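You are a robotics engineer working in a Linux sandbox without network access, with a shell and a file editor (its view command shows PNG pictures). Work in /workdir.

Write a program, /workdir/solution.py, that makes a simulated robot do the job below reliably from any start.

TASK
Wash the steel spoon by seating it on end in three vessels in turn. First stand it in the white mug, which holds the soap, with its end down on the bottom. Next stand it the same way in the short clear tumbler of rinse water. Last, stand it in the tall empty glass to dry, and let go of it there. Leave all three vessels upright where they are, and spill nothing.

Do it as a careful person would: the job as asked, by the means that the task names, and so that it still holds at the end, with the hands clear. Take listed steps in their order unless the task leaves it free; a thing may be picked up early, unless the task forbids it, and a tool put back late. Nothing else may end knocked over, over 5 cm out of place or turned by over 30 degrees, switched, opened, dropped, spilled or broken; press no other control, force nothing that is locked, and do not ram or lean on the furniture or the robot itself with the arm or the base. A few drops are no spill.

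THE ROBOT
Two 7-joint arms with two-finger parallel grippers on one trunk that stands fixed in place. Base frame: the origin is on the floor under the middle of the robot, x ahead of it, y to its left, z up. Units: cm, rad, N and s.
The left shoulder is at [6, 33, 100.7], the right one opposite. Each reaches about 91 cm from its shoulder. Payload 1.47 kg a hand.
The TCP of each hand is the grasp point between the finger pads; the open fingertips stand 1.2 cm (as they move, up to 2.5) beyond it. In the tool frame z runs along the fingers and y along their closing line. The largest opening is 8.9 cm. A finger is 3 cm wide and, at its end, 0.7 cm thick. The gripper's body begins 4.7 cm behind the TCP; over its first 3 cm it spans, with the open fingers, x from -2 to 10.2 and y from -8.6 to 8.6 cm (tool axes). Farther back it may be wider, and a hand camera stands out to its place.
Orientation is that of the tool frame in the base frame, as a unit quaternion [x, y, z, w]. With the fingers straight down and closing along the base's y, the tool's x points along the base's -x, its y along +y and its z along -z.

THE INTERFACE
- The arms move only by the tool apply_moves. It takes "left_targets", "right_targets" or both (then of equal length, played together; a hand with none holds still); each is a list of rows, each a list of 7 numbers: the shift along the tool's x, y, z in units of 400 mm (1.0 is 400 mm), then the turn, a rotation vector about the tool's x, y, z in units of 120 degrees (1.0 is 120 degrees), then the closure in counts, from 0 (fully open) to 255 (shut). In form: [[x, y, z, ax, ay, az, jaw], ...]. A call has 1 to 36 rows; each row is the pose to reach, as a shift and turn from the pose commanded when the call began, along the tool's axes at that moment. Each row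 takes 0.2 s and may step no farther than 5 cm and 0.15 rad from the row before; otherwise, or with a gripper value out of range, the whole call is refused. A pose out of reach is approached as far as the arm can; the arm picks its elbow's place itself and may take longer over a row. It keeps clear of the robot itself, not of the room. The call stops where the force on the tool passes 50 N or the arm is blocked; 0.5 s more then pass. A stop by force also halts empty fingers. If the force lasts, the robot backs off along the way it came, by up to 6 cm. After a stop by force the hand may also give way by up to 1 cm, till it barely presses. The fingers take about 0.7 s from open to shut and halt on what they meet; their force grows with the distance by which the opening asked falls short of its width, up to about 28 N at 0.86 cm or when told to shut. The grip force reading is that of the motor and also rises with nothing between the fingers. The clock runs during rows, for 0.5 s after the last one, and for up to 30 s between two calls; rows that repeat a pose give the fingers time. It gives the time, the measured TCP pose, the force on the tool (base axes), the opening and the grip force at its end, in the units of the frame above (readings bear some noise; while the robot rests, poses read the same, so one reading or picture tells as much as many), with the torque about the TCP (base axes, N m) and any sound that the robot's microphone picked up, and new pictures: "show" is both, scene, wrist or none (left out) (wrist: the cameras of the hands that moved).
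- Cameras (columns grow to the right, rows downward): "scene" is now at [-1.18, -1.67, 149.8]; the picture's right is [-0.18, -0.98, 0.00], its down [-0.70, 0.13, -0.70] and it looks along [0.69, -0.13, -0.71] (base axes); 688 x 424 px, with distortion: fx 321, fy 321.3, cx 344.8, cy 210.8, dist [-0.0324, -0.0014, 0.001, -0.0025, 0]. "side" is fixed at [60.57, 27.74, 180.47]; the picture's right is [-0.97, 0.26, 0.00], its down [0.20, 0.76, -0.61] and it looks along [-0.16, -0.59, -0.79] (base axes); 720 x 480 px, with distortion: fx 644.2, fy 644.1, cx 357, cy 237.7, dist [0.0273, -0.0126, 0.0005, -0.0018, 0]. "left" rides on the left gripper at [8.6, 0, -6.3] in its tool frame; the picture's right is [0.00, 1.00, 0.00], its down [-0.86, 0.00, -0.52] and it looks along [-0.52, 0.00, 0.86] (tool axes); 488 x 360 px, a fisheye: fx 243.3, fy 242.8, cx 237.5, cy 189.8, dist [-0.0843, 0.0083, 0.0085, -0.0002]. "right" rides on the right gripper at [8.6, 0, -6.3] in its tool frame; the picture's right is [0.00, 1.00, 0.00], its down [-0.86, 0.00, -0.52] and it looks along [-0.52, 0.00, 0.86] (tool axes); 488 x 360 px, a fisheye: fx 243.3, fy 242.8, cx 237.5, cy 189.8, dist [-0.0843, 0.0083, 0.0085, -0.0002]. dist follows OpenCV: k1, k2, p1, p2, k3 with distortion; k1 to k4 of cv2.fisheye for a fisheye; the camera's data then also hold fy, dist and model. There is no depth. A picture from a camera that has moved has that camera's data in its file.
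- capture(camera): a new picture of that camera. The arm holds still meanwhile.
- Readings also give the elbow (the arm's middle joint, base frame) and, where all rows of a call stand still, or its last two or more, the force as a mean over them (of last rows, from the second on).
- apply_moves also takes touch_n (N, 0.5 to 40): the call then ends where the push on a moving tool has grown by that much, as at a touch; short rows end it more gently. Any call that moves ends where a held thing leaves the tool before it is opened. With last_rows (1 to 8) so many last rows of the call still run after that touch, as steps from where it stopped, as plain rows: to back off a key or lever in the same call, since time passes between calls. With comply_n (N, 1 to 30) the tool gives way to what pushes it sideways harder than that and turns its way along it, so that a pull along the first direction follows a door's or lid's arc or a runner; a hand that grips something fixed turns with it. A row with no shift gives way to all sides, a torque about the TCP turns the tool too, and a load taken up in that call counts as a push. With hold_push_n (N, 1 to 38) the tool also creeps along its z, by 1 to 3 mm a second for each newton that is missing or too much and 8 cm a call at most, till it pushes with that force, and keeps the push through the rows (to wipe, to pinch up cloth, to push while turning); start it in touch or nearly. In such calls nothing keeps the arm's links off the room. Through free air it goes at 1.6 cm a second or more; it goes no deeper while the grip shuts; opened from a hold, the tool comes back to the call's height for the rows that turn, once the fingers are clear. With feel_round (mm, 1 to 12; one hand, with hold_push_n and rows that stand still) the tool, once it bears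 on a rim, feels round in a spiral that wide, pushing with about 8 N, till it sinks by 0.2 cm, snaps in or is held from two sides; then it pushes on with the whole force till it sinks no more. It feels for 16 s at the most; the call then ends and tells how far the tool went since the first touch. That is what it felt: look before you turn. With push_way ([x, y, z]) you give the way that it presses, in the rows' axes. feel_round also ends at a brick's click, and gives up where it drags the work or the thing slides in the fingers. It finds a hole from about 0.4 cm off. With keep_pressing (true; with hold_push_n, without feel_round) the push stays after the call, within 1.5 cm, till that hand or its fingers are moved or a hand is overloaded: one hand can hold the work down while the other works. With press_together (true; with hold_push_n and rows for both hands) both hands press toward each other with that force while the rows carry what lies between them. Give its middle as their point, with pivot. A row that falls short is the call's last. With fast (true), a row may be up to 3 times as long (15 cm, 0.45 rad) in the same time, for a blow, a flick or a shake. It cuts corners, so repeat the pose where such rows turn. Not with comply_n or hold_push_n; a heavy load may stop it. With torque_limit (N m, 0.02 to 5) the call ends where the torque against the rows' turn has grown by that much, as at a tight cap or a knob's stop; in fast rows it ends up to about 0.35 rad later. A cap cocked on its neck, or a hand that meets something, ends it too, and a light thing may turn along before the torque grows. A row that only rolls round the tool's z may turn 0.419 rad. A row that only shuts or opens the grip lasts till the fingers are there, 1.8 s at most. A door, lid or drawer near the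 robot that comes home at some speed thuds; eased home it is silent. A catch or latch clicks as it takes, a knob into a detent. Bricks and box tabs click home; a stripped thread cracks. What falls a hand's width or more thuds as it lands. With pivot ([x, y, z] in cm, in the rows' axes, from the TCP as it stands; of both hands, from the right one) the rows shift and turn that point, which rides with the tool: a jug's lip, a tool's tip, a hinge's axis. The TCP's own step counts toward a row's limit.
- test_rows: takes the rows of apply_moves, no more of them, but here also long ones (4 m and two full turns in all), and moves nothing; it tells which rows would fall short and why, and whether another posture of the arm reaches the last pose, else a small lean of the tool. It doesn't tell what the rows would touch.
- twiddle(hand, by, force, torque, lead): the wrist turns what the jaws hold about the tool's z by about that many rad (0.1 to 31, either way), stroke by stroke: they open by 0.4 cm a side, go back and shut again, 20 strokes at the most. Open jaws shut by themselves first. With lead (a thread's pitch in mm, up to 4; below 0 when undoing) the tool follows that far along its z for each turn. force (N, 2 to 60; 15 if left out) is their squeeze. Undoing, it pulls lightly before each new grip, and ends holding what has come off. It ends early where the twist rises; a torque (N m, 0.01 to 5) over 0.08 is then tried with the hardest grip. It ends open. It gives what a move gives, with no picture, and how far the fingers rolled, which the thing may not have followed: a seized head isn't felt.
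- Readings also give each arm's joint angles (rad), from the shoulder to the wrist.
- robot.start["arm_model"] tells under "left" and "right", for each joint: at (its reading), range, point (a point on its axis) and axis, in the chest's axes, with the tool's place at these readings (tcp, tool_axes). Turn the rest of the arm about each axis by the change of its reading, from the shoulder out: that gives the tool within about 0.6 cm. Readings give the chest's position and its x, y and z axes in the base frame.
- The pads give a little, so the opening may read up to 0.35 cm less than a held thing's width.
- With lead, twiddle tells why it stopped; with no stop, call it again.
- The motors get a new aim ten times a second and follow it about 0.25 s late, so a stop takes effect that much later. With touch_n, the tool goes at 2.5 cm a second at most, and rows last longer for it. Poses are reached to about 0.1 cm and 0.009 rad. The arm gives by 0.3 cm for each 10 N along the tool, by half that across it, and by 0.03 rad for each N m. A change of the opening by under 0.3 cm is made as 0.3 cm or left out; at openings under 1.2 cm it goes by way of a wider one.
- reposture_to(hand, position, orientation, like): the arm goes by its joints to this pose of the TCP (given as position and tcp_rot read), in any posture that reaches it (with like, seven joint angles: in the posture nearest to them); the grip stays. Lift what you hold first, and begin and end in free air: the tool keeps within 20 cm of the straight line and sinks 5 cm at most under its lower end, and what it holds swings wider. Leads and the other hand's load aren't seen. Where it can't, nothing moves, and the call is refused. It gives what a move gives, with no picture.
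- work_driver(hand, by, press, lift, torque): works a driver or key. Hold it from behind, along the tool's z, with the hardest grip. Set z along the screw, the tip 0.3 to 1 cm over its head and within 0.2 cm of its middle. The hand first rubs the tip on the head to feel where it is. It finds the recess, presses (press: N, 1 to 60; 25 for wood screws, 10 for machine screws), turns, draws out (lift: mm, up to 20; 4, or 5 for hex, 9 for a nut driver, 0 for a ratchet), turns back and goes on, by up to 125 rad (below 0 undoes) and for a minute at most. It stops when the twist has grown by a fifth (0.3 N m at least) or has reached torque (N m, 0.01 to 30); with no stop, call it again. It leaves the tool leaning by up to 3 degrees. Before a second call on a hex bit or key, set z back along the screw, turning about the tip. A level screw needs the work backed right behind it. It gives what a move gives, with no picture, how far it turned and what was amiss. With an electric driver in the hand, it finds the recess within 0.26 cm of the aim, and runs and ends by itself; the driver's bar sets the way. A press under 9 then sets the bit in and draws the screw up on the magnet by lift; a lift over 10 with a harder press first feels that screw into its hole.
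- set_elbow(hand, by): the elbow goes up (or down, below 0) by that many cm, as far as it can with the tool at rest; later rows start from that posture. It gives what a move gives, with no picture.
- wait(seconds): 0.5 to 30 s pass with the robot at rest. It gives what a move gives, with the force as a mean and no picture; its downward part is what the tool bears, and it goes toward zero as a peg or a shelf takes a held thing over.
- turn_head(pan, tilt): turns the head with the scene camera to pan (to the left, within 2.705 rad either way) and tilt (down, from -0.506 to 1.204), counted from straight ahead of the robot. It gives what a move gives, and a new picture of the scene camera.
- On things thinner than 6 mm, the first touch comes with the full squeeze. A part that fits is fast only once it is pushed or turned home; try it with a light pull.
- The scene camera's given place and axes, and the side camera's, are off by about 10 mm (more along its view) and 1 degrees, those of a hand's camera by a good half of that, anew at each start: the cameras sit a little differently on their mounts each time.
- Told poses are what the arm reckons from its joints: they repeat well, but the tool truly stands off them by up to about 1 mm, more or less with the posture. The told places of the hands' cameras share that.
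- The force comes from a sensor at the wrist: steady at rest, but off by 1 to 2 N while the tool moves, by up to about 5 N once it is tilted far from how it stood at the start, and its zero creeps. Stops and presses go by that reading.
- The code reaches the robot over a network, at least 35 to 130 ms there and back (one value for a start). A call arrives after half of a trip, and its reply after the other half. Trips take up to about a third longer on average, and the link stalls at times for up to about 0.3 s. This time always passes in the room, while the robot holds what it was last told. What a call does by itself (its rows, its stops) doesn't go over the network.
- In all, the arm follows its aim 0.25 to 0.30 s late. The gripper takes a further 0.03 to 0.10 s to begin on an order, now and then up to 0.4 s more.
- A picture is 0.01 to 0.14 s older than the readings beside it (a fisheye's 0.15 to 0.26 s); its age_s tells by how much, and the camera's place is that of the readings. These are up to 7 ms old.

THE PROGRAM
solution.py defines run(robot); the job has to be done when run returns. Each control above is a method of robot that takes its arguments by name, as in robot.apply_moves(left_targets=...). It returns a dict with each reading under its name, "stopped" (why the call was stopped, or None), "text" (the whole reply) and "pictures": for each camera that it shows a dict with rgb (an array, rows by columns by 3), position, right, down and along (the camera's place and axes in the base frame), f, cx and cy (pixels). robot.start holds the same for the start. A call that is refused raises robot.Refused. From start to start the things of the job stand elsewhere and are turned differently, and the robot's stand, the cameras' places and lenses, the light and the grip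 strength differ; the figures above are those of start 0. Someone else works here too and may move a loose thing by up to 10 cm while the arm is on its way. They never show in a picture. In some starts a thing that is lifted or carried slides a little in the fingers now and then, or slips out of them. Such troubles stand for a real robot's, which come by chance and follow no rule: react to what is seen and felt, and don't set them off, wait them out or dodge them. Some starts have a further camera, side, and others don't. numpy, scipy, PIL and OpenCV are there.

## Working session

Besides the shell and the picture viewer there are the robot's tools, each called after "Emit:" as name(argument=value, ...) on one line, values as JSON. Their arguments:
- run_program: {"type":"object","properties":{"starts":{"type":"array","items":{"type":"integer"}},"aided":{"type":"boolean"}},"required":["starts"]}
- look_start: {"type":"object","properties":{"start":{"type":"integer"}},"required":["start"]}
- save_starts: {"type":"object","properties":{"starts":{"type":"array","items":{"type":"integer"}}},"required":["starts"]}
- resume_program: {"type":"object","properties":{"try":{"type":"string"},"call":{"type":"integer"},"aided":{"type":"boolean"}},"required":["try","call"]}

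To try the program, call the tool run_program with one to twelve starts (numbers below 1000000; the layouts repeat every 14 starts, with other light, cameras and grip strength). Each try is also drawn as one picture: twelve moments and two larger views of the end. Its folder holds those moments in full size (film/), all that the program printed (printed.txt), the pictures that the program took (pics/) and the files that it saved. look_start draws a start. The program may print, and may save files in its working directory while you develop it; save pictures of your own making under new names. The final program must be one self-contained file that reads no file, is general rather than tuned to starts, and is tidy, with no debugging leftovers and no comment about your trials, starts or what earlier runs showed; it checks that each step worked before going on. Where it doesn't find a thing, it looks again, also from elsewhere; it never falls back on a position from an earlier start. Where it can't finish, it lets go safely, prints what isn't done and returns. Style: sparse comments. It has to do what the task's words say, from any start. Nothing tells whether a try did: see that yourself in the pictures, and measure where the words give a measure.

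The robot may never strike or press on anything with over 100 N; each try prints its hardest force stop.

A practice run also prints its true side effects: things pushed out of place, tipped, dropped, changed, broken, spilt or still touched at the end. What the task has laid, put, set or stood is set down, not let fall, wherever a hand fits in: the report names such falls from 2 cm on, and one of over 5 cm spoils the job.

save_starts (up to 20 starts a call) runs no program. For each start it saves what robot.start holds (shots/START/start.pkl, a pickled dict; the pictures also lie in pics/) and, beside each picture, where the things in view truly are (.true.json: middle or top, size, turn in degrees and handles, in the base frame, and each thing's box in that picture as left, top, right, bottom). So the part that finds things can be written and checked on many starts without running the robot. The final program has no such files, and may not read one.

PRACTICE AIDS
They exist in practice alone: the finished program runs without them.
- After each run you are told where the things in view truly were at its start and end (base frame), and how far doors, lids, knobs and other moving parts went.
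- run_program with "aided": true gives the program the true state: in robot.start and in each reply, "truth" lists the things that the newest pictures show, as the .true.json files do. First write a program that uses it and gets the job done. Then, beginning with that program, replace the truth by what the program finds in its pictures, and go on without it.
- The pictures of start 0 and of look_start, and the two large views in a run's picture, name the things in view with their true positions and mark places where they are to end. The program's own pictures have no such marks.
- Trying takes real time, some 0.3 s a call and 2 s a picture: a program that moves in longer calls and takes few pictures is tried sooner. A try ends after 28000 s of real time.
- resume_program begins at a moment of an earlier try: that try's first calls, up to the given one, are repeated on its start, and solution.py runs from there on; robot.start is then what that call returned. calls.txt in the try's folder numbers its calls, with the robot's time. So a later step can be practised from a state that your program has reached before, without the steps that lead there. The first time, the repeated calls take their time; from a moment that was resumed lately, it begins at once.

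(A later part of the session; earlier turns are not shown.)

```bash
cd /workdir; wc -l src/*.py dev/*.py; cat src/0_head.py src/1_arm.py
```

```text
  114 src/0_head.py
  314 src/1_arm.py
  170 src/2_cam.py
  168 src/3_see.py
  130 src/4_job.py
  237 src/5_wash.py
   33 dev/aided.py
   49 dev/base.py
   39 dev/common.py
   26 dev/dry.py
   24 dev/e1.py
   10 dev/e10.py
   21 dev/e11.py
   27 dev/e12.py
   12 dev/e13.py
   11 dev/e14.py
   16 dev/e15.py
   17 dev/e16.py
   14 dev/e17.py
   15 dev/e18.py
   14 dev/e19.py
   41 dev/e2.py
   26 dev/e3.py
    8 dev/e4.py
   15 dev/e5.py
   15 dev/e6.py
   10 dev/e7.py
   13 dev/e8.py
   11 dev/e9.py
    4 dev/ed.py
   30 dev/feas.py
   34 dev/lib.py
   28 dev/ov.py
   22 dev/ov2.py
   35 dev/rec.py
   24 dev/replay.py
   34 dev/replay2.py
    8 dev/shape.py
    9 dev/show.py
 1828 total
"""Stand a spoon, bowl down, in the mug, the tumbler and the tall glass, and leave it in the last.

One hand picks the spoon up near its middle and passes it to the other, which holds the
handle's end by its flat faces. Lengths are in cm, and poses are 4 x 4 matrices.
"""
from collections import namedtuple
from itertools import combinations, product

import cv2
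import numpy as np
from scipy.optimize import least_squares
from scipy.spatial.transform import Rotation

X, Y, Z = np.eye(3)
COUNTER = 91.5
OPEN = 8.9
FINGERTIP = 2.5
PICKING_GAP = 2.8
PASSING_GAP = 3.4
RELEASE_GAP = 4.0
STANDOFF = 8.0

Vessel = namedtuple("Vessel", "rim height floor radius")
VESSELS = {
    "mug": Vessel(3.8, 9.6, 0.6, 4.0),
    "tumbler": Vessel(3.9, 9.1, 1.1, 4.0),
    "tall glass": Vessel(3.75, 15.0, 1.1, 4.6),
}

# The spoon as it lies, from the handle's end to the bowl's tip: half width, edge and keel height.
SPOON_LENGTH = 18.9
SPOON_PROFILE = np.array([
    (0.0, 0.35, 0.34, 0.18), (0.6, 0.6, 0.25, 0.09), (1.2, 0.62, 0.19, 0.03), (2.0, 0.6, 0.18, 0.02),
    (3.0, 0.58, 0.24, 0.08), (4.0, 0.55, 0.35, 0.19), (5.5, 0.49, 0.58, 0.42), (9.0, 0.37, 1.28, 1.12),
    (11.0, 0.28, 1.6, 1.44), (12.0, 0.28, 1.69, 1.53), (12.7, 0.36, 1.58, 1.38), (13.2, 0.9, 1.45, 0.75),
    (14.1, 1.58, 1.3, 0.3), (15.6, 1.95, 1.3, 0.1), (17.2, 1.63, 1.3, 0.22), (18.3, 1.1, 1.32, 0.55),
    (18.9, 0.35, 1.3, 1.0)])

# The fitted kitchen as boxes, from the front right corner of the counter's top.
FURNITURE = np.array([
    [(-1, 0, -92), (65, 200, 0)],
    [(-11.5, -80, -92), (70, -2, 90)],
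    [(-19.5, -10, -20), (-11, -5.5, 70)],
    [(33, -2, 43.5), (70, 70, 130)],
    [(30, 25, 47.5), (34, 40, 53)],
    [(45, -2, 0), (70, 70, 28)]])
UNSURVEYED = np.array([[(0, 0, 0), (45, 75, 16)], [(30, 0, 0), (45, 25, 22)]])


class Trouble(Exception):
    """A step did not work out."""


class SpoonLost(Trouble):
    """The spoon is no longer in the hand."""


def unit(v):
    return v / np.linalg.norm(v, axis=-1, keepdims=True)


def turn(axis, angle):
    """Rotations about a coordinate axis, for any array of angles."""
    i, j = (axis + 1) % 3, (axis + 2) % 3
    rot = np.zeros(np.shape(angle) + (3, 3))
    rot[..., axis, axis] = 1
    rot[..., i, i] = rot[..., j, j] = np.cos(angle)
    rot[..., j, i] = np.sin(angle)
    rot[..., i, j] = -rot[..., j, i]
    return rot


def axes(z, x):
    z = unit(z)
    x = unit(x - z * np.sum(x * z, -1, keepdims=True))
    return np.stack(np.broadcast_arrays(x, np.cross(z, x), z), -1)


def pose(rot=np.eye(3), at=(0, 0, 0)):
    out = np.zeros(np.broadcast_shapes(np.shape(rot)[:-2], np.shape(at)[:-1]) + (4, 4))
    out[..., :3, :3], out[..., :3, 3], out[..., 3, 3] = rot, at, 1
    return out


def nudge(six):
    return pose(Rotation.from_rotvec(six[..., 3:]).as_matrix(), six[..., :3])


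def place(frame, points):
    return points @ np.swapaxes(frame[..., :3, :3], -1, -2) + frame[..., None, :3, 3]


inv = np.linalg.inv
norm = np.linalg.norm


def spoon_shape(s):
    return [np.interp(s, SPOON_PROFILE[:, 0], column) for column in SPOON_PROFILE.T[1:]]


def spoon_point(s):
    _, edge, keel = spoon_shape(s)
    return np.stack([s, np.zeros_like(s), (edge + keel) / 2], -1)


def along_spoon(spoon, s):
    return place(spoon, spoon_point(np.array([s])))[..., 0, :]


def apart(first, second):
    """The greater distance between like ends of two spoon poses."""
    return max(norm(along_spoon(first, s) - along_spoon(second, s)) for s in (0.0, SPOON_LENGTH))


# ---------------------------------------------------------------- arms and room

def chain(start, end, radius, count):
    return [(*point, radius) for point in np.linspace(start, end, count)]


LINK_BALLS = {link: np.array(balls) for link, balls in {
    1: chain((0, 7, 0), (0, 7, 11), 5.5, 3) + chain((0, 0, 12), (0, 0, 18), 4.8, 2),
    2: [(2, 0, -6, 4.8)] + chain((5.2, 0, 0), (5.2, -6.5, 0), 5.0, 2),
    3: chain((-3.5, -6, 4), (-7, -4, 8), 4.6, 2) + chain((-7.7, 0, 8), (-7.7, 0, 21), 4.3, 4),
    4: chain((0, -3, -9), (0, -5, -4), 4.2, 2) + [(0, -5, 0, 4.5)],
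    5: chain((0, 0, 0), (-7.6, 0, -0.5), 4.7, 3) + chain((-7.6, 0, 4), (-7.6, 0, 8), 4.3, 2),
}.items()}
LINK_COUNT = sum(map(len, LINK_BALLS.values()))
FINGER_COUNT = 24
HEAD_BALLS = np.array(chain((-8, 0, 80), (-8, 0, 140), 6, 7) + [(-5, 0, 151, 11)])
HAND_CAMERA = pose(axes(np.array([-0.52, 0, 0.86]), Y), (8.6, 0, -6.3))
SIGHT = HAND_CAMERA @ pose(turn(0, 0.3))


def hand_balls(gap):
    """Spheres round the gripper in its tool frame, the fingers first."""
    fingers, body = [], []
    for side in (-1, 1):
        for x in (-0.8, 0.8):
            fingers += chain((x, side * (gap / 2 + 0.3), 1.8), (x, side * (gap / 2 + 0.4), -0.4), 0.8, 3)
            fingers += chain((x / 2, side * (gap / 2 + 1.0), -1.6), (x / 2, side * 2.0, -4.5), 1.3, 3)
        body += chain((0, side * (gap / 2 + 2.2), -2.5), (0, side * (gap * 0.4 + 4.0), -4.2), 1.2, 2)
        body += [(0, side * (gap * 0.2 + 4.2), -6.0, 1.2)]
        body += [(0, side * 3.0, -6.5, 2.6), (0, side * 2.5, -9.5, 3.2), (0, side * 1.7, -13, 3.8)]
    body += [(0, 0, -6.8, 2.7), (0, 4.5, -16, 1.4), (8.6, 0, -7.6, 2.4)]
    body += chain((4.2, 0, -11.8), (6.5, 0, -10), 1.2, 2) + chain((-4.6, 0, -9.3), (-4.6, 0, -11.8), 2.3, 2)
    return np.array(fingers + body)


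def spoon_balls():
    s = np.linspace(0.5, SPOON_LENGTH - 1, 10)
    return np.column_stack([spoon_point(s), spoon_shape(s)[0] + 0.6])


class Arm:
    """Kinematics, shape and latest readings of one arm."""

    def __init__(self, name, start):
        model = start["arm_model"][name]
        points = np.array(model["point"] + [model["tcp"]])
        self.name = name
        self.shoulder = points[0] + start["chest position"]
        self.offsets, self.signs = np.zeros((7, 3)), np.zeros(7)
        rot = np.eye(3)
        for i, axis in enumerate(unit(np.array(model["axis"]))):
            rot = rot @ Rotation.from_rotvec(-axis * model["at"][i]).as_matrix()
            self.offsets[i] = rot @ (points[i + 1] - points[i])
            self.signs[i] = np.sign((rot @ axis).sum())
        self.low, self.high = (np.array(model["range"]) + (0.15, -0.15)).T
        self.low[[3, 5]], self.high[[3, 5]] = (0.68, -1.1), (2.65, 2.4)
        self.spoon = None
        self.jaw = round(255 * (1 - start[name + "_finger_gap"] / OPEN))
        self.read(start)
        self.aim = self.tool

    def read(self, reply):
        self.q = np.array(reply[self.name + "_joint angles"])
        self.gap = reply[self.name + "_finger_gap"]
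        self.force = np.array(reply[self.name + "_wrist_force"])
        self.tool = pose(Rotation.from_quat(reply[self.name + "_tcp_rot"]).as_matrix(),
                         reply[self.name + "_position"])

    def frames(self, q):
        """The poses of the seven links and of the tool."""
        rot, at, out = np.eye(3), self.shoulder, []
        for i in range(7):
            rot = rot @ turn(2 - i % 2, self.signs[i] * q[..., i])
            out.append(pose(rot, at))
            at = at + rot @ self.offsets[i]
        return out + [pose(rot @ turn(2, np.pi), at)]

    def balls(self, q, gap, spoon=None):
        frames = self.frames(q)
        parts = [(frames[link], balls) for link, balls in LINK_BALLS.items()] + [(frames[7], hand_balls(gap))]
        if spoon is not None:
            parts.append((frames[7] @ spoon, spoon_balls()))
        centres = np.concatenate([place(frame, balls[:, :3]) for frame, balls in parts], -2)
        return centres.astype(np.float32), np.concatenate([balls[:, 3] for _, balls in parts]).astype(np.float32)

    def swivel(self, q):
        """How far the elbow is swung aside from straight above the line to the wrist."""
        frames = self.frames(q)
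        elbow, wrist = (frames[i][..., :3, 3] - self.shoulder for i in (3, 5))
        up, aside, _ = np.einsum("...ji,...j->i...", axes(wrist, Z), elbow)
        return np.abs(np.arctan2(aside, up))

    def within_limits(self, q):
        return np.all((q > self.low) & (q < self.high), -1)

    def postures(self, tools, swivels=20):
        """Joint angles that reach the tool poses, and the index of the pose for each."""
        upper, fore = self.offsets[:3].sum(0), self.offsets[3:5].sum(0)
        crank = -self.offsets[5, 0]
        rot7 = tools[:, None, :3, :3] @ turn(2, np.pi)
        hub = tools[:, None, :3, 3] - rot7[..., 2] * self.offsets[5:, 2].sum() - self.shoulder
        hub = np.einsum("...ji,...j->...i", rot7, hub)
        radial, axial = np.hypot(hub[..., 0], hub[..., 1]), hub[..., 2]

        def elbow(span2):
            bend = np.arccos(np.clip((span2 - upper @ upper - fore @ fore) / (2 * norm(upper) * norm(fore)), -1, 1))
            q4 = bend + np.arctan2(upper[0], upper[2]) - np.arctan2(fore[0], fore[2])
            return q4, turn(1, -q4) @ upper + fore

        swivel = np.tile(np.linspace(-np.pi, np.pi, swivels, endpoint=False) + 0.01, 2)
        flip = np.repeat([-1, 1], swivels)
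        _, wrist = elbow((flip * radial + crank) ** 2 + axial ** 2)
        wy = np.minimum(0.98 * np.abs(wrist[..., 0]), radial) * np.sin(swivel)
        hx = flip * np.sqrt(np.maximum(radial ** 2 - wy ** 2, 0))
        q7 = np.arctan2(wy, hx) - np.arctan2(hub[..., 1], hub[..., 0])
        q4, wrist = elbow((hx + crank) ** 2 + wy ** 2 + axial ** 2)
        sine = -wy / (wrist[..., 0] - 1e-9)
        q5 = np.arctan2(sine, np.sign(np.cos(swivel)) * np.sqrt(np.maximum(1 - sine ** 2, 0)))
        q6 = np.arctan2(wrist[..., 0] * np.cos(q5), wrist[..., 2]) - np.arctan2(hx + crank, axial)
        good = (np.abs(sine) <= 1) & (q4 > self.low[3]) & (q4 < self.high[3])
        index = np.nonzero(good)[0]
        q4, q5, q6, q7 = q4[good], q5[good], q6[good], q7[good]
        rot3 = rot7[index, 0] @ turn(2, -q7) @ turn(1, -q6) @ turn(2, -q5) @ turn(1, -q4)
        q1, q3 = np.arctan2(rot3[:, 1, 2], rot3[:, 0, 2]), np.arctan2(rot3[:, 2, 1], -rot3[:, 2, 0])
        q2 = np.arccos(np.clip(rot3[:, 2, 2], -1, 1))
        q = np.vstack([np.column_stack([q1, q2, q3, q4, q5, q6, q7]),
                       np.column_stack([q1 + np.pi, -q2, q3 + np.pi, q4, q5, q6, q7])])
        q = (q * self.signs + np.pi) % (2 * np.pi) - np.pi
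        good = self.within_limits(q)
        return q[good], np.tile(index, 2)[good]

    def shifted(self, q, shift, steps=4):
        """The postures after a straight move of the tool, and whether the arm gets there."""
        goal = self.frames(q)[7]
        goal[:, :3, 3] += shift
        for left in [*range(steps, 0, -1), 1, 1]:
            frames = self.frames(q)
            spin = np.stack([frames[i][:, :3, 2 - i % 2] * self.signs[i] for i in range(7)], 1)
            lever = np.stack([frames[7][:, :3, 3] - frames[i][:, :3, 3] for i in range(7)], 1)
            jac = np.concatenate([np.cross(spin, lever), 30 * spin], 2)
            twist = np.cross(frames[7][:, :3, :3], goal[:, :3, :3], axis=1).sum(2) / 2
            error = np.concatenate([goal[:, :3, 3] - frames[7][:, :3, 3], 30 * twist], 1)
            gram = np.swapaxes(jac, 1, 2) @ jac + 0.1 * np.eye(6)
            q = q + np.clip(jac @ np.linalg.solve(gram, error[..., None] / left), -0.25, 0.25)[..., 0]
        return q, (norm(error, axis=1) < 0.15) & self.within_limits(q)


def box_distance(excess):
    return np.sqrt(sum(np.maximum(e, 0) ** 2 for e in excess)) + np.minimum(np.maximum.reduce(excess), 0)


def ball_distance(centres, others, radii):
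    others = others.astype(np.float32)
    squared = (centres ** 2).sum(-1)[..., None] + (others ** 2).sum(-1)[..., None, :]
    squared -= 2 * centres @ np.swapaxes(others, -1, -2)
    return (np.sqrt(np.maximum(squared, 0)) - radii.astype(np.float32)).min(-1)


def crowding(room):
    """The cost of having only so much room to spare."""
    return 3 * np.exp(-np.maximum(room, 0) / 1.2) + np.where(room < 0, 100 - 20 * room, 0)


class Room:
    """The furniture, and the things on the counter as upright cylinders (x, y, radius, foot, top)."""

    def __init__(self, corner):
        self.corner = corner
        self.vessels = {}
        self.clutter = []

    def point(self, *at):
        return place(self.corner, np.array([at], float))[0]

    def cylinders(self):
        return self.clutter + [(*at, VESSELS[name].radius, 0, VESSELS[name].height)
                               for name, at in self.vessels.items()]

    def clearance(self, arm, q, gap, spoon=None, other=None):
        """The room that each posture leaves, beyond a margin that is wider for the links."""
        if len(q) > 1500:
            return np.concatenate([self.clearance(arm, part, gap, spoon, other)
                                   for part in np.array_split(q, len(q) // 750)])
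        centres, radii = arm.balls(q, gap, spoon)
        radii[:LINK_COUNT] += 1.5
        local = np.moveaxis(place(inv(self.corner), centres), -1, 0).astype(np.float32)
        boxes = FURNITURE if self.vessels else np.concatenate([FURNITURE, UNSURVEYED])
        gaps = [box_distance([np.maximum(a - v, v - b) for v, a, b in zip(local, *box)]) - 0.5
                for box in boxes.tolist()]
        gaps[0][:, LINK_COUNT:LINK_COUNT + FINGER_COUNT] += 4
        x, y, z = np.moveaxis(centres, -1, 0)
        for cx, cy, radius, foot, top in np.array(self.cylinders()).tolist():
            gaps.append(box_distance([np.hypot(x - cx, y - cy) - radius,
                                      np.maximum(z - COUNTER - top, COUNTER + foot - z)]))
        gaps.append(ball_distance(centres, HEAD_BALLS[:, :3], HEAD_BALLS[:, 3]))
        if other is not None:
            gaps.append(ball_distance(centres, *other.balls(other.q, other.gap, other.spoon)) - 1)
        return np.minimum((np.minimum.reduce(gaps) - radii).min(-1), 12 * (1.13 - arm.swivel(q)))

    def options(self, arm, tools, gap, back=None, spoon=None, other=None):
        """Postures for the tool poses, after backing off by `back`: angles, pose index and cost."""
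        q, index = arm.postures(tools)
        room = self.clearance(arm, q, gap, spoon if back is None else None, other)
        strain = np.exp((arm.low - q) / 0.12).sum(1) + np.exp((q - arm.high) / 0.12).sum(1)
        good = room > 0
        for _ in range(0 if back is None else 2):
            q, index, room, strain = q[good], index[good], room[good], strain[good]
            q, good = arm.shifted(q, np.broadcast_to(back, (len(tools), 3))[index] / 2)
            room = np.minimum(room, self.clearance(arm, q, gap, None, other))
            good &= room > 0
        strain += np.exp((arm.low - q) / 0.12).sum(1) + np.exp((q - arm.high) / 0.12).sum(1)
        cost = crowding(room) + 0.4 * strain + 0.15 * norm(q - arm.q, axis=1)
        return q[good], index[good], cost[good]

    def exposure(self, points):
        """How far points lie outside the part of the counter where a spoon is carried."""
        local = place(inv(self.corner), points)
        return np.maximum(7 - local[..., 0], 0) + np.maximum(local[..., 1] - 38, 0)

    def route(self, arm, goal, other, rng):
        """Postures on a clear way to the goal, straight in the joints between them."""
        ends = np.array([arm.q, goal])
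        end_room = np.minimum(self.clearance(arm, ends, arm.gap, arm.spoon, other), 1.5) - 0.3
        count = int(np.clip(np.abs(goal - arm.q).max() / 0.25, 4, 10))

        def judge(paths, count):
            mix = np.linspace(0, 1, count, endpoint=False)[:, None]
            q = (paths[:, :-1, None] * (1 - mix) + paths[:, 1:, None] * mix).reshape(-1, 7)
            room = self.clearance(arm, q, arm.gap, arm.spoon, other)
            need = np.minimum((end_room + 2 * norm(q[:, None] - ends, axis=2)).min(1), 1.2)
            cost = 0.3 * np.maximum(4 - room, 0) ** 2
            if arm.spoon is not None:
                middle = place(arm.frames(q)[7] @ arm.spoon, spoon_point(np.array([11.0])))[:, 0]
                cost += 0.5 * self.exposure(middle) + 0.2 * np.maximum(middle[:, 2] - COUNTER - 28, 0)
            lack = np.maximum(need - room, 0).reshape(len(paths), -1).max(1)
            length = np.sqrt(3 * (np.diff(paths, axis=1) ** 2).sum((1, 2)))
            return length + cost.reshape(len(paths), -1).mean(1) + 5 * lack + 3 * (lack > 0), lack

        best = np.linspace(arm.q, goal, 4)
        cost, lack = judge(best[None], 30)
        if lack[0] == 0 and cost[0] < norm(goal - arm.q) + 1:
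            return [goal]
        for attempt in range(5):
            best = np.linspace(arm.q, goal, 4)
            for spread in np.geomspace(0.5 + 0.2 * attempt, 0.06, 10 + 3 * attempt):
                paths = np.repeat(best[None], 50, 0)
                noise = rng.normal(size=(49, 1, 7)) + 0.7 * rng.normal(size=(49, 2, 7))
                noise *= spread * rng.uniform(0.2, 1, (49, 1, 1))
                paths[1:, 1:3] = np.clip(paths[1:, 1:3] + noise, arm.low, arm.high)
                best = paths[np.argmin(judge(paths, count + 3 * attempt)[0])]
            if judge(best[None], 40)[1][0] < 0.3:
                return list(best[1:])
        raise Trouble(f"no clear way for the {arm.name} arm")


def cheapest(index, cost, count):
    """For each of `count` poses its least cost, and the option that has it."""
    least, which = np.full(count, np.inf), np.zeros(count, int)
    order = np.argsort(-cost)
    least[index[order]], which[index[order]] = cost[order], order
    return least, which


# ---------------------------------------------------------------- grips, as tool poses in the spoon's frame

def edge_grip(s, lean, side):
    """From above across the handle, with the lowest edge of the fingers on the counter."""
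    rot = axes(np.array([np.sin(lean), 0, -np.cos(lean)]), side * X)
    shift = 1.5 * np.cos(lean) * np.clip(lean / 0.35, -1, 1)
    return pose(rot, np.array([s + shift, 0, 1.5 * abs(np.sin(lean))]) - FINGERTIP * rot[:, 2])


def flat_grip(s, slant, side, camera):
    """On the spoon's faces, the fingers slanted from square to it toward the bowl."""
    along = unit(np.array([4.4, 0, spoon_shape(s + 2.2)[1] - spoon_shape(s - 2.2)[1]]))
    z = along * np.sin(slant) + side * Y * np.cos(slant)
    return pose(axes(z, camera * along), spoon_point(s) - 0.8 * z)


def grip_room(held, grip):
    """The room between the hand that holds the spoon and one that comes to take it."""
    holder, taker = hand_balls(PASSING_GAP - 0.8), hand_balls(PASSING_GAP)
    coming = place(grip @ pose(at=np.outer([0, -2, -4, -7], Z)), taker[:, :3])
    leaving = place(held @ pose(at=np.outer([0, -3, -6], Z)), holder[:, :3])
    return min((ball_distance(coming, leaving[0], holder[:, 3]) - taker[:, 3]).min(),
               (ball_distance(leaving, coming[0], taker[:, 3]) - holder[:, 3]).min())


def stood(at, vessel):
    """Poses of the spoon on its tip in a vessel, and a cost for each by its lean."""
    tip = spoon_point(SPOON_LENGTH)
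    upright = axes(spoon_point(1.5) - spoon_point(16.5), Y).T
    leans = [np.zeros(3)] + [0.14 * turn(2, a) @ X for a in np.arange(4) * np.pi / 2]
    rots = np.array([Rotation.from_rotvec(lean).as_matrix() @ turn(2, yaw) @ upright
                     for lean in leans for yaw in np.arange(24) * np.pi / 12])
    tilt = np.repeat(np.cross(leans, Z), 24, 0)
    origin = np.array([*at, 0]) - rots @ spoon_point(16.5)
    origin[:, 2] = COUNTER + vessel.floor - (rots @ tip)[:, 2]
    return pose(rots, origin), 6 * norm(tilt, axis=1)


def hover(vessel):
    return vessel.height - vessel.floor + 2.5


def level(spoon):
    """The frame on the counter under a lying spoon."""
    return pose(axes(Z, spoon[:3, 0]), (*place(spoon, spoon_point(np.array([8.0])))[0, :2], COUNTER)) @ pose(at=-8 * X)


BETWEEN_GRIPS = [(flat_grip(s, slant, side, camera), 0.5 * (s > 13))
                 for s, slant, side, camera in product((6.5, 8.0, 10.0, 16.0), (0, -0.6), (-1, 1), (-1, 1))]
```

```bash
cd /workdir; cat src/2_cam.py src/3_see.py
```

```text
# ---------------------------------------------------------------- pictures

def blur(image, sigma):
    return cv2.GaussianBlur(np.asarray(image, np.float32), (0, 0), sigma)


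class View:
    """A picture with its camera model, and a mask of what the robot itself does not hide."""

    def __init__(self, name, picture, mounts, body):
        self.name, self.lens, self.mounts, self.body = name, picture, mounts, body
        rot = Rotation.from_matrix(np.column_stack([picture[k] for k in ("right", "down", "along")]))
        self.told = pose(rot.as_matrix(), picture["position"])
        self.rgb = np.asarray(picture["rgb"], np.float32)
        self.gray = self.rgb.mean(2)
        self.clear = self.unhidden()
        self.edges = edge_field(np.log(self.rgb + 25), 0.025)

    @property
    def frame(self):
        return self.told @ self.mounts.get(self.name, np.eye(4))

    def pixels(self, points):
        x, y, z = np.moveaxis(place(inv(self.frame), points), -1, 0)
        k = list(self.lens.get("dist", ())) + [0] * 5
        radial = np.hypot(x, y) + 1e-9
        angle = np.arctan2(radial, z)
        if self.lens.get("model") == "fisheye":
            bent = np.minimum(angle, 1.5)
            scale = angle * np.polyval([k[3], k[2], k[1], k[0], 1], bent ** 2) / radial
            u, v = x * scale, y * scale
        else:
            r = np.tan(np.minimum(angle, 1.1))
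            a, b = x * r / radial, y * r / radial
            scale = np.polyval([k[4], k[1], k[0], 1], r * r)
            u = a * scale + 2 * k[2] * a * b + k[3] * (r * r + 2 * a * a)
            v = b * scale + 2 * k[3] * a * b + k[2] * (r * r + 2 * b * b)
        return np.stack([u * self.lens["f"] + self.lens["cx"],
                         v * self.lens.get("fy", self.lens["f"]) + self.lens["cy"]], -1).astype(np.float32)

    def outline(self, centre, radius):
        ray = centre - self.frame[:3, 3]
        ring = turn(2, np.arange(24) * np.pi / 12) @ X
        grown = radius / np.sqrt(max(1 - (radius / norm(ray)) ** 2, 0.05))
        return self.pixels(place(pose(axes(ray, X + 0.31 * Y), centre), grown * ring)).round().astype(np.int32)

    def unhidden(self):
        eye, along = self.frame[:3, 3], self.frame[:3, 2]
        mask = np.zeros(self.gray.shape, np.float32)
        cv2.fillPoly(mask, [self.outline(eye + along, np.sin(1.06))], 1)
        for centre, radius in zip(*self.body):
            if (centre - eye) @ along > 0.25 * norm(centre - eye):
                cv2.fillPoly(mask, [self.outline(centre, radius)], 0)
        mask[:3] = mask[-3:] = mask[:, :3] = mask[:, -3:] = 0
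        return mask

    def sample(self, image, points):
        """The image's values at an array of points, and whether each is in sight."""
        uv = self.pixels(points)
        seen = cv2.remap(self.clear, uv, None, cv2.INTER_NEAREST)
        return cv2.remap(image, uv, None, cv2.INTER_LINEAR, borderMode=cv2.BORDER_REPLICATE), seen

    def grain(self, points):
        """The size of a pixel at the points."""
        return norm(points - self.frame[:3, 3], axis=-1) / self.lens["f"]


def sheet(frame, low, high, step, height=0.0):
    """A level grid of points."""
    x, y = np.meshgrid(np.arange(low[0], high[0], step), np.arange(low[1], high[1], step), indexing="ij")
    return place(frame, np.stack([x, y, np.full_like(x, height)], -1))


def summit(score):
    return np.unravel_index(np.argmax(score), score.shape)


def find_corner(views, guess, span, yaws, step):
    """The corner where the light stone ends, ahead and to the right, and how plain it is."""
    edge, band, reach = int(36 / step), int(3 / step), span + 3
    best = (-np.inf, guess)
    for yaw in yaws:
        frame = guess @ pose(turn(2, yaw))
        grid = sheet(frame, (-reach, -reach), (reach + 36, reach + 36), step)
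        stone, weight = 0, 0
        for view in views:
            light, seen = view.sample(view.rgb.min(2), grid)
            if seen.mean() > 0.05:
                stone = stone + seen * np.clip(2.5 * light / np.percentile(light[seen > 0], 90) - 0.7, 0, 1)
                weight = weight + seen
        if np.ndim(weight) == 0:
            continue
        sums = [cv2.integral(np.float64(a)) for a in (stone, weight)]
        i, j = np.mgrid[band:band + int(2 * span / step), band:band + int(2 * span / step)]

        def mean(a, b, c, d):
            total, count = (s[i + b, j + d] - s[i + a, j + d] - s[i + b, j + c] + s[i + a, j + c] for s in sums)
            return (total + 10) / (count + 20)

        front = mean(0, band, 0, edge) - mean(-band, 0, 0, edge)
        right = mean(0, edge, 0, band) - mean(0, edge, -band, 0)
        score = (front + right + np.minimum(front, right)) / 3 * mean(0, edge, 0, edge) ** (span > 10)
        at = summit(score)
        if score[at] > best[0]:
            best = (score[at], pose(frame[:3, :3], grid[i[at], j[at]] - frame[:3, :2].sum(1) * step / 2))
    return best[1], best[0]


def speckle(view, grid, step):
    """The stone's pattern as the view shows it on a grid."""
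    gray, seen = view.sample(view.gray, grid)
    ray = grid - view.frame[:3, 3]
    seen *= view.grain(grid) * norm(ray, axis=-1) / np.abs(ray[..., 2]) < 0.55
    return (blur(gray, 0.2 / step) + 5) / (blur(gray, 0.7 / step) + 5) - 1, seen


def pattern_matches(views, corner, slack):
    """Pairs of places on the counter where two views show the same bit of its pattern."""
    step, half = 0.2, 16
    wide = half + int(slack / step)
    grid = sheet(corner, (-slack, -slack), (46 + slack, 46 + slack), step)
    maps = [speckle(view, grid, step) for view in views]
    for a, b in combinations(range(len(views)), 2):
        (first, seen_first), (second, seen_second) = maps[a], maps[b]
        for i, j in product(range(wide, len(grid) - wide, 28), repeat=2):
            patch = np.s_[i - half:i + half, j - half:j + half]
            if min(seen_first[patch].mean(), seen_second[patch].mean()) < 0.95:
                continue
            around = second[i - wide:i + wide, j - wide:j + wide]
            fit = cv2.matchTemplate(np.tanh(8 * around), np.tanh(8 * first[patch]), cv2.TM_CCOEFF_NORMED)
            u, v = np.add(summit(fit[1:-1, 1:-1]), 1)
            lines = fit[u - 1:u + 2, v].copy(), fit[u, v - 1:v + 2].copy()
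            fit[max(u - 4, 0):u + 5, max(v - 4, 0):v + 5] = 0
            if lines[0][1] > max(0.5, fit.max() + 0.15):
                fine = [(p - r) / (2 * (p + r - 2 * q) - 1e-9) for p, q, r in lines]
                shift = (np.array([u, v]) + fine - (wide - half)) * step
                yield a, b, grid[i, j], grid[i, j] + corner[:3, :2] @ shift


def calibrate(views, mounts, corner):
    """Correct how each camera sits on its mount, so that all views of the counter agree."""
    names = sorted({view.name for view in views})
    doubt = np.array([[1.5] * 3 + [0.02] * 3 if name == "scene" else [0.6] * 3 + [0.012] * 3 for name in names])
    camera = np.array([names.index(view.name) for view in views])
    told = np.array([view.told for view in views])
    errors = np.zeros(doubt.size)
    for slack in (6, 2):
        matches = list(pattern_matches(views, corner, slack))
        if len(matches) < 30:
            raise Trouble("the pictures of the counter do not match")
        which = np.array([m[:2] for m in matches])
        undo = inv(np.array([view.frame for view in views]))[which]
        rays = place(undo, np.array([m[2:] for m in matches])[..., None, :])

        def misfit(errors):
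            frames = (told @ nudge(errors.reshape(-1, 6) * doubt)[camera])[which]
            eye = frames[..., :3, 3]
            ray = place(frames, rays)[..., 0, :] - eye
            hit = eye[..., :2] + ray[..., :2] * (COUNTER - eye[..., 2:]) / ray[..., 2:]
            return np.concatenate([(hit[:, 0] - hit[:, 1]).ravel() / 0.12, 0.5 * errors])

        errors = least_squares(misfit, errors, loss="soft_l1").x
        result = least_squares(misfit, errors, loss="cauchy")
        errors = result.x
        mounts.update(zip(names, nudge(errors.reshape(-1, 6) * doubt)))
    for view in views:
        view.clear = view.unhidden()
    return 0.12 * np.median(np.abs(result.fun))


# ---------------------------------------------------------------- outlines

def edge_field(image, floor):
    """Each pixel's edge as a vector at twice the gradient's angle, near 1 long on a clean edge."""
    image = blur(image, 0.6)
    gx, gy = (cv2.Scharr(image, cv2.CV_32F, *order) / 32 for order in ((1, 0), (0, 1)))
    power = blur((gx * gx + gy * gy).mean(2), 0.9)
    field = blur(np.stack([(gx * gx - gy * gy).mean(2), (2 * gx * gy).mean(2)], -1), 0.9)
    return field / (0.75 * power + 0.5 * blur(power, 2.5) + floor ** 2)[..., None]


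def keep_changes(first, second):
    """Leave two views from one place with only the edges of what has moved between them."""
    lit = (np.minimum(first.gray, second.gray) > 25) & (np.maximum(first.gray, second.gray) < 235)
    gain = np.median(second.gray[lit] / first.gray[lit]) if lit.any() else 1.0
    first.edges = second.edges = edge_field(second.rgb - np.minimum(gain * first.rgb, 255), 3.0)


def support(view, lines, edges=None):
    """How well each piece of some polylines lies on an edge, and how much of it is in sight."""
    uv = view.pixels(lines)
    middle, (du, dv) = (uv[:, 1:] + uv[:, :-1]) / 2, np.moveaxis(np.diff(uv, axis=1), -1, 0)
    field = cv2.remap(view.edges if edges is None else edges, middle, None, cv2.INTER_LINEAR)
    square = du * du + dv * dv + 1e-9
    along = ((dv * dv - du * du) * field[..., 0] - 2 * du * dv * field[..., 1]) / square
    return along, cv2.remap(view.clear, middle, None, cv2.INTER_NEAREST) * np.minimum(np.sqrt(square) / 3, 1)


def edge_sheet(views, grid, step):
    """The edges that the views agree on in a level plane."""
    total, weight = 0, 1.5
    for view in views:
        field, seen = view.sample(view.edges, grid)
        root = np.sqrt(field[..., 0] + 1j * field[..., 1])
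        along_x, along_y = np.gradient(view.pixels(grid) @ [1, -1j])
        normal = (root * along_x).real + 1j * (root * along_y).real
        flat = seen * np.abs(root) ** 2 * np.exp(2j * np.angle(normal))
        flat = np.stack([flat.real, flat.imag], -1)
        total, weight = total + flat - seen[..., None] * blur(flat, 2.5 / step), weight + seen
    return np.float32(np.moveaxis(total, -1, 0) / weight)


def votes(sheets, line, step):
    """The support for a polyline at every place, from the sheet given for each of its pieces."""
    middle, (dx, dy) = (line[1:] + line[:-1])[:, :2] / 2, unit(np.diff(line[:, :2], axis=0)).T
    total = np.zeros(sheets[0].shape[1:], np.float32)
    rows, columns = total.shape
    for edges, (i, j), a, b in zip(sheets, np.round(middle / step).astype(int), dy * dy - dx * dx, -2 * dx * dy):
        part = edges[:, max(i, 0):rows + min(i, 0), max(j, 0):columns + min(j, 0)]
        total[max(-i, 0):rows + min(-i, 0), max(-j, 0):columns + min(-j, 0)] += float(a) * part[0] + float(b) * part[1]
    return total / len(middle)


def summits(score, count, apart):
    score = score.copy()
    for _ in range(count):
        at = summit(score)
        yield score[at], at
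        cv2.circle(score, (int(at[1]), int(at[0])), int(apart), -1, -1)


def ring(at, radius, height, count=40):
    at = np.asarray(at, float)
    centre = np.concatenate([at, np.full_like(at[..., :1], COUNTER + height)], -1)
    return centre[..., None, :] + radius * turn(2, np.linspace(0, 2 * np.pi, count + 1)) @ X


def fit_ring(views, at, radius, height, reach=0.5):
    """The best place for a rim near a guess, and its mean support."""
    for step, span in ((0.15, reach), (0.05, 0.15)):
        places = sheet(pose(at=(*at, 0)), (-span, -span), (span + 0.01, span + 0.01), step).reshape(-1, 3)[:, :2]
        along, seen = np.concatenate([support(view, ring(places, radius, height)) for view in views], -1)
        score = (along * seen).sum(1) / (seen.sum(1) + 6)
        at = places[np.argmax(score)]
    return at, score.max()


def find_rings(views, corner, radius, height, count, far=(46, 50), step=0.15):
    grid = sheet(corner, (-5, -5), far, step, height)
    line = ring((0, 0), radius, 0)
    score = votes([edge_sheet(views, grid, step)] * len(line), line, step)
    found = [fit_ring(views, grid[at][:2], radius, height) for _, at in summits(score, count, 2 / step)]
    return sorted(found, key=lambda rim: -rim[1])


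SECTIONS = np.concatenate([[0, 0.25], np.linspace(0.6, 12.2, 19), np.linspace(12.7, 18.3, 12), [18.65, 18.9]])


def spoon_outline(spoons, eye):
    """The closed outline of each spoon pose as seen from a place."""
    width, edge, keel = spoon_shape(SECTIONS)
    eye = np.einsum("nji,nj->ni", spoons[:, :3, :3], eye - spoons[:, :3, 3])
    sides = []
    for side in (-1, 1):
        across, down = side * (eye[:, 2:] - edge) * width, np.maximum(side * eye[:, 1:2], 0) * (edge - keel)
        size = np.hypot(across, down) + 1e-9
        sides.append(np.stack(np.broadcast_arrays(SECTIONS, width * across / size,
                                                  edge - (edge - keel) * down / size), -1)[:, ::side])
    return place(spoons, np.concatenate(sides + [sides[0][:, :1]], 1))


def spoon_support(shots, spoons, fields):
    """The summed support for spoon poses, and the amount of outline in sight. A shot is a view and a frame."""
    total, amount = 0, 0
    for (view, frame), edges in zip(shots, fields):
        along, seen = support(view, spoon_outline(frame @ spoons, view.frame[:3, 3]), edges)
        total, amount = total + (along * seen).sum(1), amount + seen.sum(1)
    return total, amount


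def fit_spoon(shots, poses_of, spread, rng, count=6000):
    """Search the six numbers that `poses_of` turns into spoon poses. Gives the pose and its mean support."""
    spread, middle = np.asarray(spread, float), place(poses_of(np.zeros((1, 6))), spoon_point(np.array([10.0])))[0]
    trials = rng.normal(size=(count, 6)) * spread * np.linspace(0, 1.6, count)[:, None]
    for size, keep, children in ((0.4, 60, 30), (0.25, 40, 30), (0.15, 25, 40), (0.1, 12, 60), (0.06, 8, 60),
                                 (0.04, 6, 60), (0.03, 4, 60), (0.02, 1, 1)):
        blurs = [size / view.grain(place(frame, middle))[0] for view, frame in shots]
        fields = [blur(view.edges, sigma) * np.float32(np.hypot(1, sigma / 2.5))
                  for (view, _), sigma in zip(shots, blurs)]
        total, amount = np.hstack([spoon_support(shots, poses_of(part), fields)
                                   for part in np.array_split(trials, len(trials) // 1000 + 1)])
        doubt = np.log1p((trials / (spread + 1e-9)) ** 2).sum(1)
        best = np.argsort(0.15 * amount + doubt - total)[:keep]
        steps = np.minimum(spread, size * np.array([1.5, 1, 1, 0.6, 0.12, 0.12]))
        noise = rng.normal(size=(keep, children, 6)) * steps * np.linspace(0, 1.3, children)[:, None]
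        trials = (trials[best, None] + noise).reshape(-1, 6)
    return poses_of(trials)[0], total[best[0]] / (amount[best[0]] + 15)


FACE_DOWN = pose(turn(1, -0.075) @ turn(0, np.pi), (0, 0, 0.2))


def fit_lying(views, guess, rng):
    middle = guess @ pose(at=(10, 0, 0.8))
    return fit_spoon([(view, np.eye(4)) for view in views], lambda six: middle @ nudge(six) @ inv(middle) @ guess,
                     (0.7, 0.4, 0.05, 0.12, 0.01, 0.04), rng, 1500)


def find_lying(views, corner, rng, step=0.2):
    """The spoon on the counter, either face up, and its mean support."""
    heights = np.array([0.3, 0.85, 1.4])
    sheets = [edge_sheet(views, sheet(corner, (-8, -2), (52, 62), step, height), step) for height in heights]
    grid = sheet(corner, (-8, -2), (52, 62), step)
    guesses = []
    for face, yaw in product((np.eye(4), FACE_DOWN), np.arange(144) * np.pi / 72):
        spoon = pose(turn(2, yaw)) @ pose(at=-10 * X) @ face
        line = spoon_outline(spoon[None], 100 * Z)[0]
        score = votes([sheets[i] for i in np.abs(line[:, 2:] - heights).argmin(1)], line, step)
        score[:int(8 / step)] = score[:, :int(4 / step)] = 0
        guesses += [(value, pose(corner[:3, :3], grid[at]) @ spoon) for value, at in summits(score, 2, 4 / step)]
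    kept = []
    for _, guess in sorted(guesses, key=lambda guess: -guess[0]):
        if len(kept) < 4 and all(apart(guess, other) > 2 for other in kept):
            kept.append(guess)
    fits = [fit_lying(views, level(guess) @ face, rng) for guess in kept for face in (np.eye(4), FACE_DOWN)]
    dbg("lying", np.array([f[1] for f in fits]), np.array(sorted(g[0] for g in guesses))[[-1, -10, -30]])
    return max(fits, key=lambda fit: fit[1])


def fit_held(shots, held, rng, width=1.0):
    """The spoon's pose in the tool frame. It may have slid, and turned about the closing line."""
    tool = inv(held)
    pivot = pose(at=spoon_point(np.clip(place(tool, Z[None])[0, 0], 0, SPOON_LENGTH)))
    closing = np.abs(tool[:3, 1])
    spread = np.concatenate([np.array([1.2, 0.6, 0.6]) - 0.45 * closing, np.array([0.12, 0.05, 0.05]) + 0.15 * closing])
    return fit_spoon(shots, lambda six: held @ pivot @ nudge(six) @ inv(pivot), width * spread, rng, int(6000 * width ** 2))
```

```bash
cd /workdir; cat src/4_job.py
```

```text
# ---------------------------------------------------------------- the job

# Where each hand's camera stands and what it looks at, from the counter's corner.
SURVEY = {
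    "left": [((6, 30, 36), (16, 22, 0)), ((26, 32, 29), (25, 22, 0)),
             ((10, 17, 31), (14, 14, 0)), ((14, 46, 32), (20, 38, 0))],
    "right": [((6, 20, 34), (16, 20, 0)), ((25, 16, 29), (26, 17, 0)), ((15, 32, 28), (20, 30, 0))],
}
LOOKOUT = {"left": ((4, 54, 32), (18, 20, 6)), "right": ((-6, 12, 32), (18, 22, 6))}


class Robot:
    """Checked moves and pictures."""

    def __init__(self, robot):
        self.robot = robot
        self.rng = np.random.default_rng(0)
        self.arms = {name: Arm(name, robot.start) for name in ("left", "right")}
        self.mounts = {}
        self.room = None

    def other(self, arm):
        return self.arms["left" if arm.name == "right" else "right"]

    def call(self, control, **arguments):
        reply = getattr(self.robot, control)(**arguments)
        for arm in self.arms.values():
            arm.read(reply)
        stopped = reply["stopped"] or ""
        if stopped or control == "reposture_to" or "out of reach" in reply["text"]:
            for arm in self.arms.values():
                if arguments.get("hand") == arm.name or arm.name + "_targets" in arguments:
                    arm.aim = arm.tool
        if "left the tool" in stopped:
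            raise SpoonLost("the spoon slipped out")
        return stopped

    def view(self, name, picture):
        balls = [arm.balls(arm.q, arm.gap) for arm in self.arms.values()]
        return View(name, picture, self.mounts, [np.concatenate(part) for part in zip(*balls)])

    def look(self, *names):
        return [self.view(name, self.robot.capture(camera=name)["pictures"][name]) for name in names]

    def go(self, arm, goal):
        """Take the arm to a posture, round everything that is known."""
        stride = 0.9 if arm.spoon is None else 0.6
        for q in self.room.route(arm, goal, self.other(arm), self.rng):
            for part in np.linspace(arm.q, q, int(np.abs(q - arm.q).max() / stride) + 2)[1:]:
                self.reposture(arm, part)

    def reposture(self, arm, q):
        tool = arm.frames(q)[7]
        try:
            stopped = self.call("reposture_to", hand=arm.name, position=tool[:3, 3].tolist(), like=q.tolist(),
                                orientation=Rotation.from_matrix(tool[:3, :3]).as_quat().tolist())
        except self.robot.Refused:
            stopped = self.follow(arm, arm.frames(np.linspace(arm.q, q, 25)[1:])[7], touch_n=8)
        if stopped:
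            raise Trouble(f"the {arm.name} arm was stopped: {stopped}")

    def follow(self, arm, tools, **options):
        """Move the tool through a row of poses. Gives the reason of a stop."""
        changes = inv(arm.aim) @ tools
        spins = Rotation.from_matrix(changes[:, :3, :3]).as_rotvec() / np.radians(120)
        rows = [row + [arm.jaw] for row in np.hstack([changes[:, :3, 3] / 40, spins]).tolist()]
        arm.aim = tools[-1]
        return self.call("apply_moves", **{arm.name + "_targets": rows + rows[-1:]}, **options)

    def slide(self, arm, tool, step=1.5, **options):
        change = inv(arm.aim) @ tool
        six = np.concatenate([change[:3, 3], Rotation.from_matrix(change[:3, :3]).as_rotvec()])
        count = int(np.clip(np.ceil(max(norm(six[:3]) / step, norm(six[3:]) / 0.08)), 1, 35))
        return self.follow(arm, arm.aim @ nudge(np.linspace(0, six, count + 1)[1:]), **options)

    def shift(self, arm, by, **options):
        return self.slide(arm, pose(at=by) @ arm.aim, **options)

    def grip(self, arm, *gaps):
        jaws = [int(np.clip(round(255 * (1 - gap / OPEN)), 0, 255)) for gap in gaps]
        arm.jaw = jaws[-1]
        self.call("apply_moves", **{arm.name + "_targets": [[0] * 6 + [jaw] for jaw in jaws + jaws[-1:]]})

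    def aim_camera(self, arm, eyes, penalty, target, avoid=None):
        """Bring a hand's camera to the best of some places, looking at the target."""
        roll = turn(2, self.rng.uniform(0, 2 * np.pi, len(eyes)))
        tools = pose(axes(target - eyes, X + Y) @ roll, eyes) @ inv(SIGHT)
        q, index, cost = self.room.options(arm, tools, arm.gap, other=self.other(arm))
        if len(q) == 0:
            raise Trouble(f"no place for the {arm.name} camera")
        room = self.room.clearance(arm, q, arm.gap, other=self.other(arm))
        if avoid is not None:
            centres, radii = arm.balls(q, arm.gap)
            cost += crowding((ball_distance(centres[:, ::2], *avoid) - radii[::2]).min(1) - 6)
        cost += penalty[index] + 0.3 * np.maximum(4 - room, 0)
        self.go(arm, q[np.argmin(cost + 0.3 * norm(q - arm.q, axis=1))])
        self.call("wait", seconds=0.5)

    def watch(self, arm, station, avoid=None):
        eye, target = (self.room.point(*at) for at in station)
        offsets = self.rng.normal(size=(500, 3)) * np.linspace(0.5, 9, 500)[:, None]
        self.aim_camera(arm, eye + offsets, 0.15 * norm(offsets, axis=1), target, avoid)

    def observe(self, arm, target, facing, avoid):
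        """Look down at the target past the other arm, as nearly along `facing` as can be."""
        bearing, rise, reach = self.rng.uniform((0, 0.2, 24), (2 * np.pi, 0.9, 50), (3000, 3)).T
        rays = turn(2, bearing) @ turn(1, -rise) @ X
        eyes = target + rays * reach[:, None]
        blocked = np.maximum(5 - ball_distance(np.linspace(target, eyes, 8)[1:], *avoid).min(0), 0)
        penalty = 0.08 * np.abs(reach - 30) + 4 * (1 - np.abs(rays @ facing)) + 3 * np.abs(rise - 0.55) + blocked
        free = np.nonzero(place(inv(self.room.corner), eyes)[:, 1] > 4)[0]
        best = free[np.argsort(penalty[free])[:900]]
        self.aim_camera(arm, eyes[best], penalty[best], target, avoid)

    def find_room(self):
        views = [self.view(name, picture) for name, picture in self.robot.start["pictures"].items()
                 if name != "side"]
        for pan in (-0.3, 0.3, -0.8, None):
            corner, plain = find_corner(views, pose(at=(50, -30, COUNTER)), 40, np.linspace(-0.3, 0.3, 13), 0.5)
            if plain > 0.25:
                break
            if pan is None:
                raise Trouble("the counter was not found")
            self.call("turn_head", pan=pan, tilt=0.7)
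            views += self.look("scene")
        self.room = Room(corner)
        ray = self.room.point(18, 22, 8) - self.robot.start["pictures"]["scene"]["position"]
        self.call("turn_head", pan=float(np.arctan2(ray[1], ray[0])), tilt=float(np.arctan2(-ray[2], norm(ray[:2]))))
```

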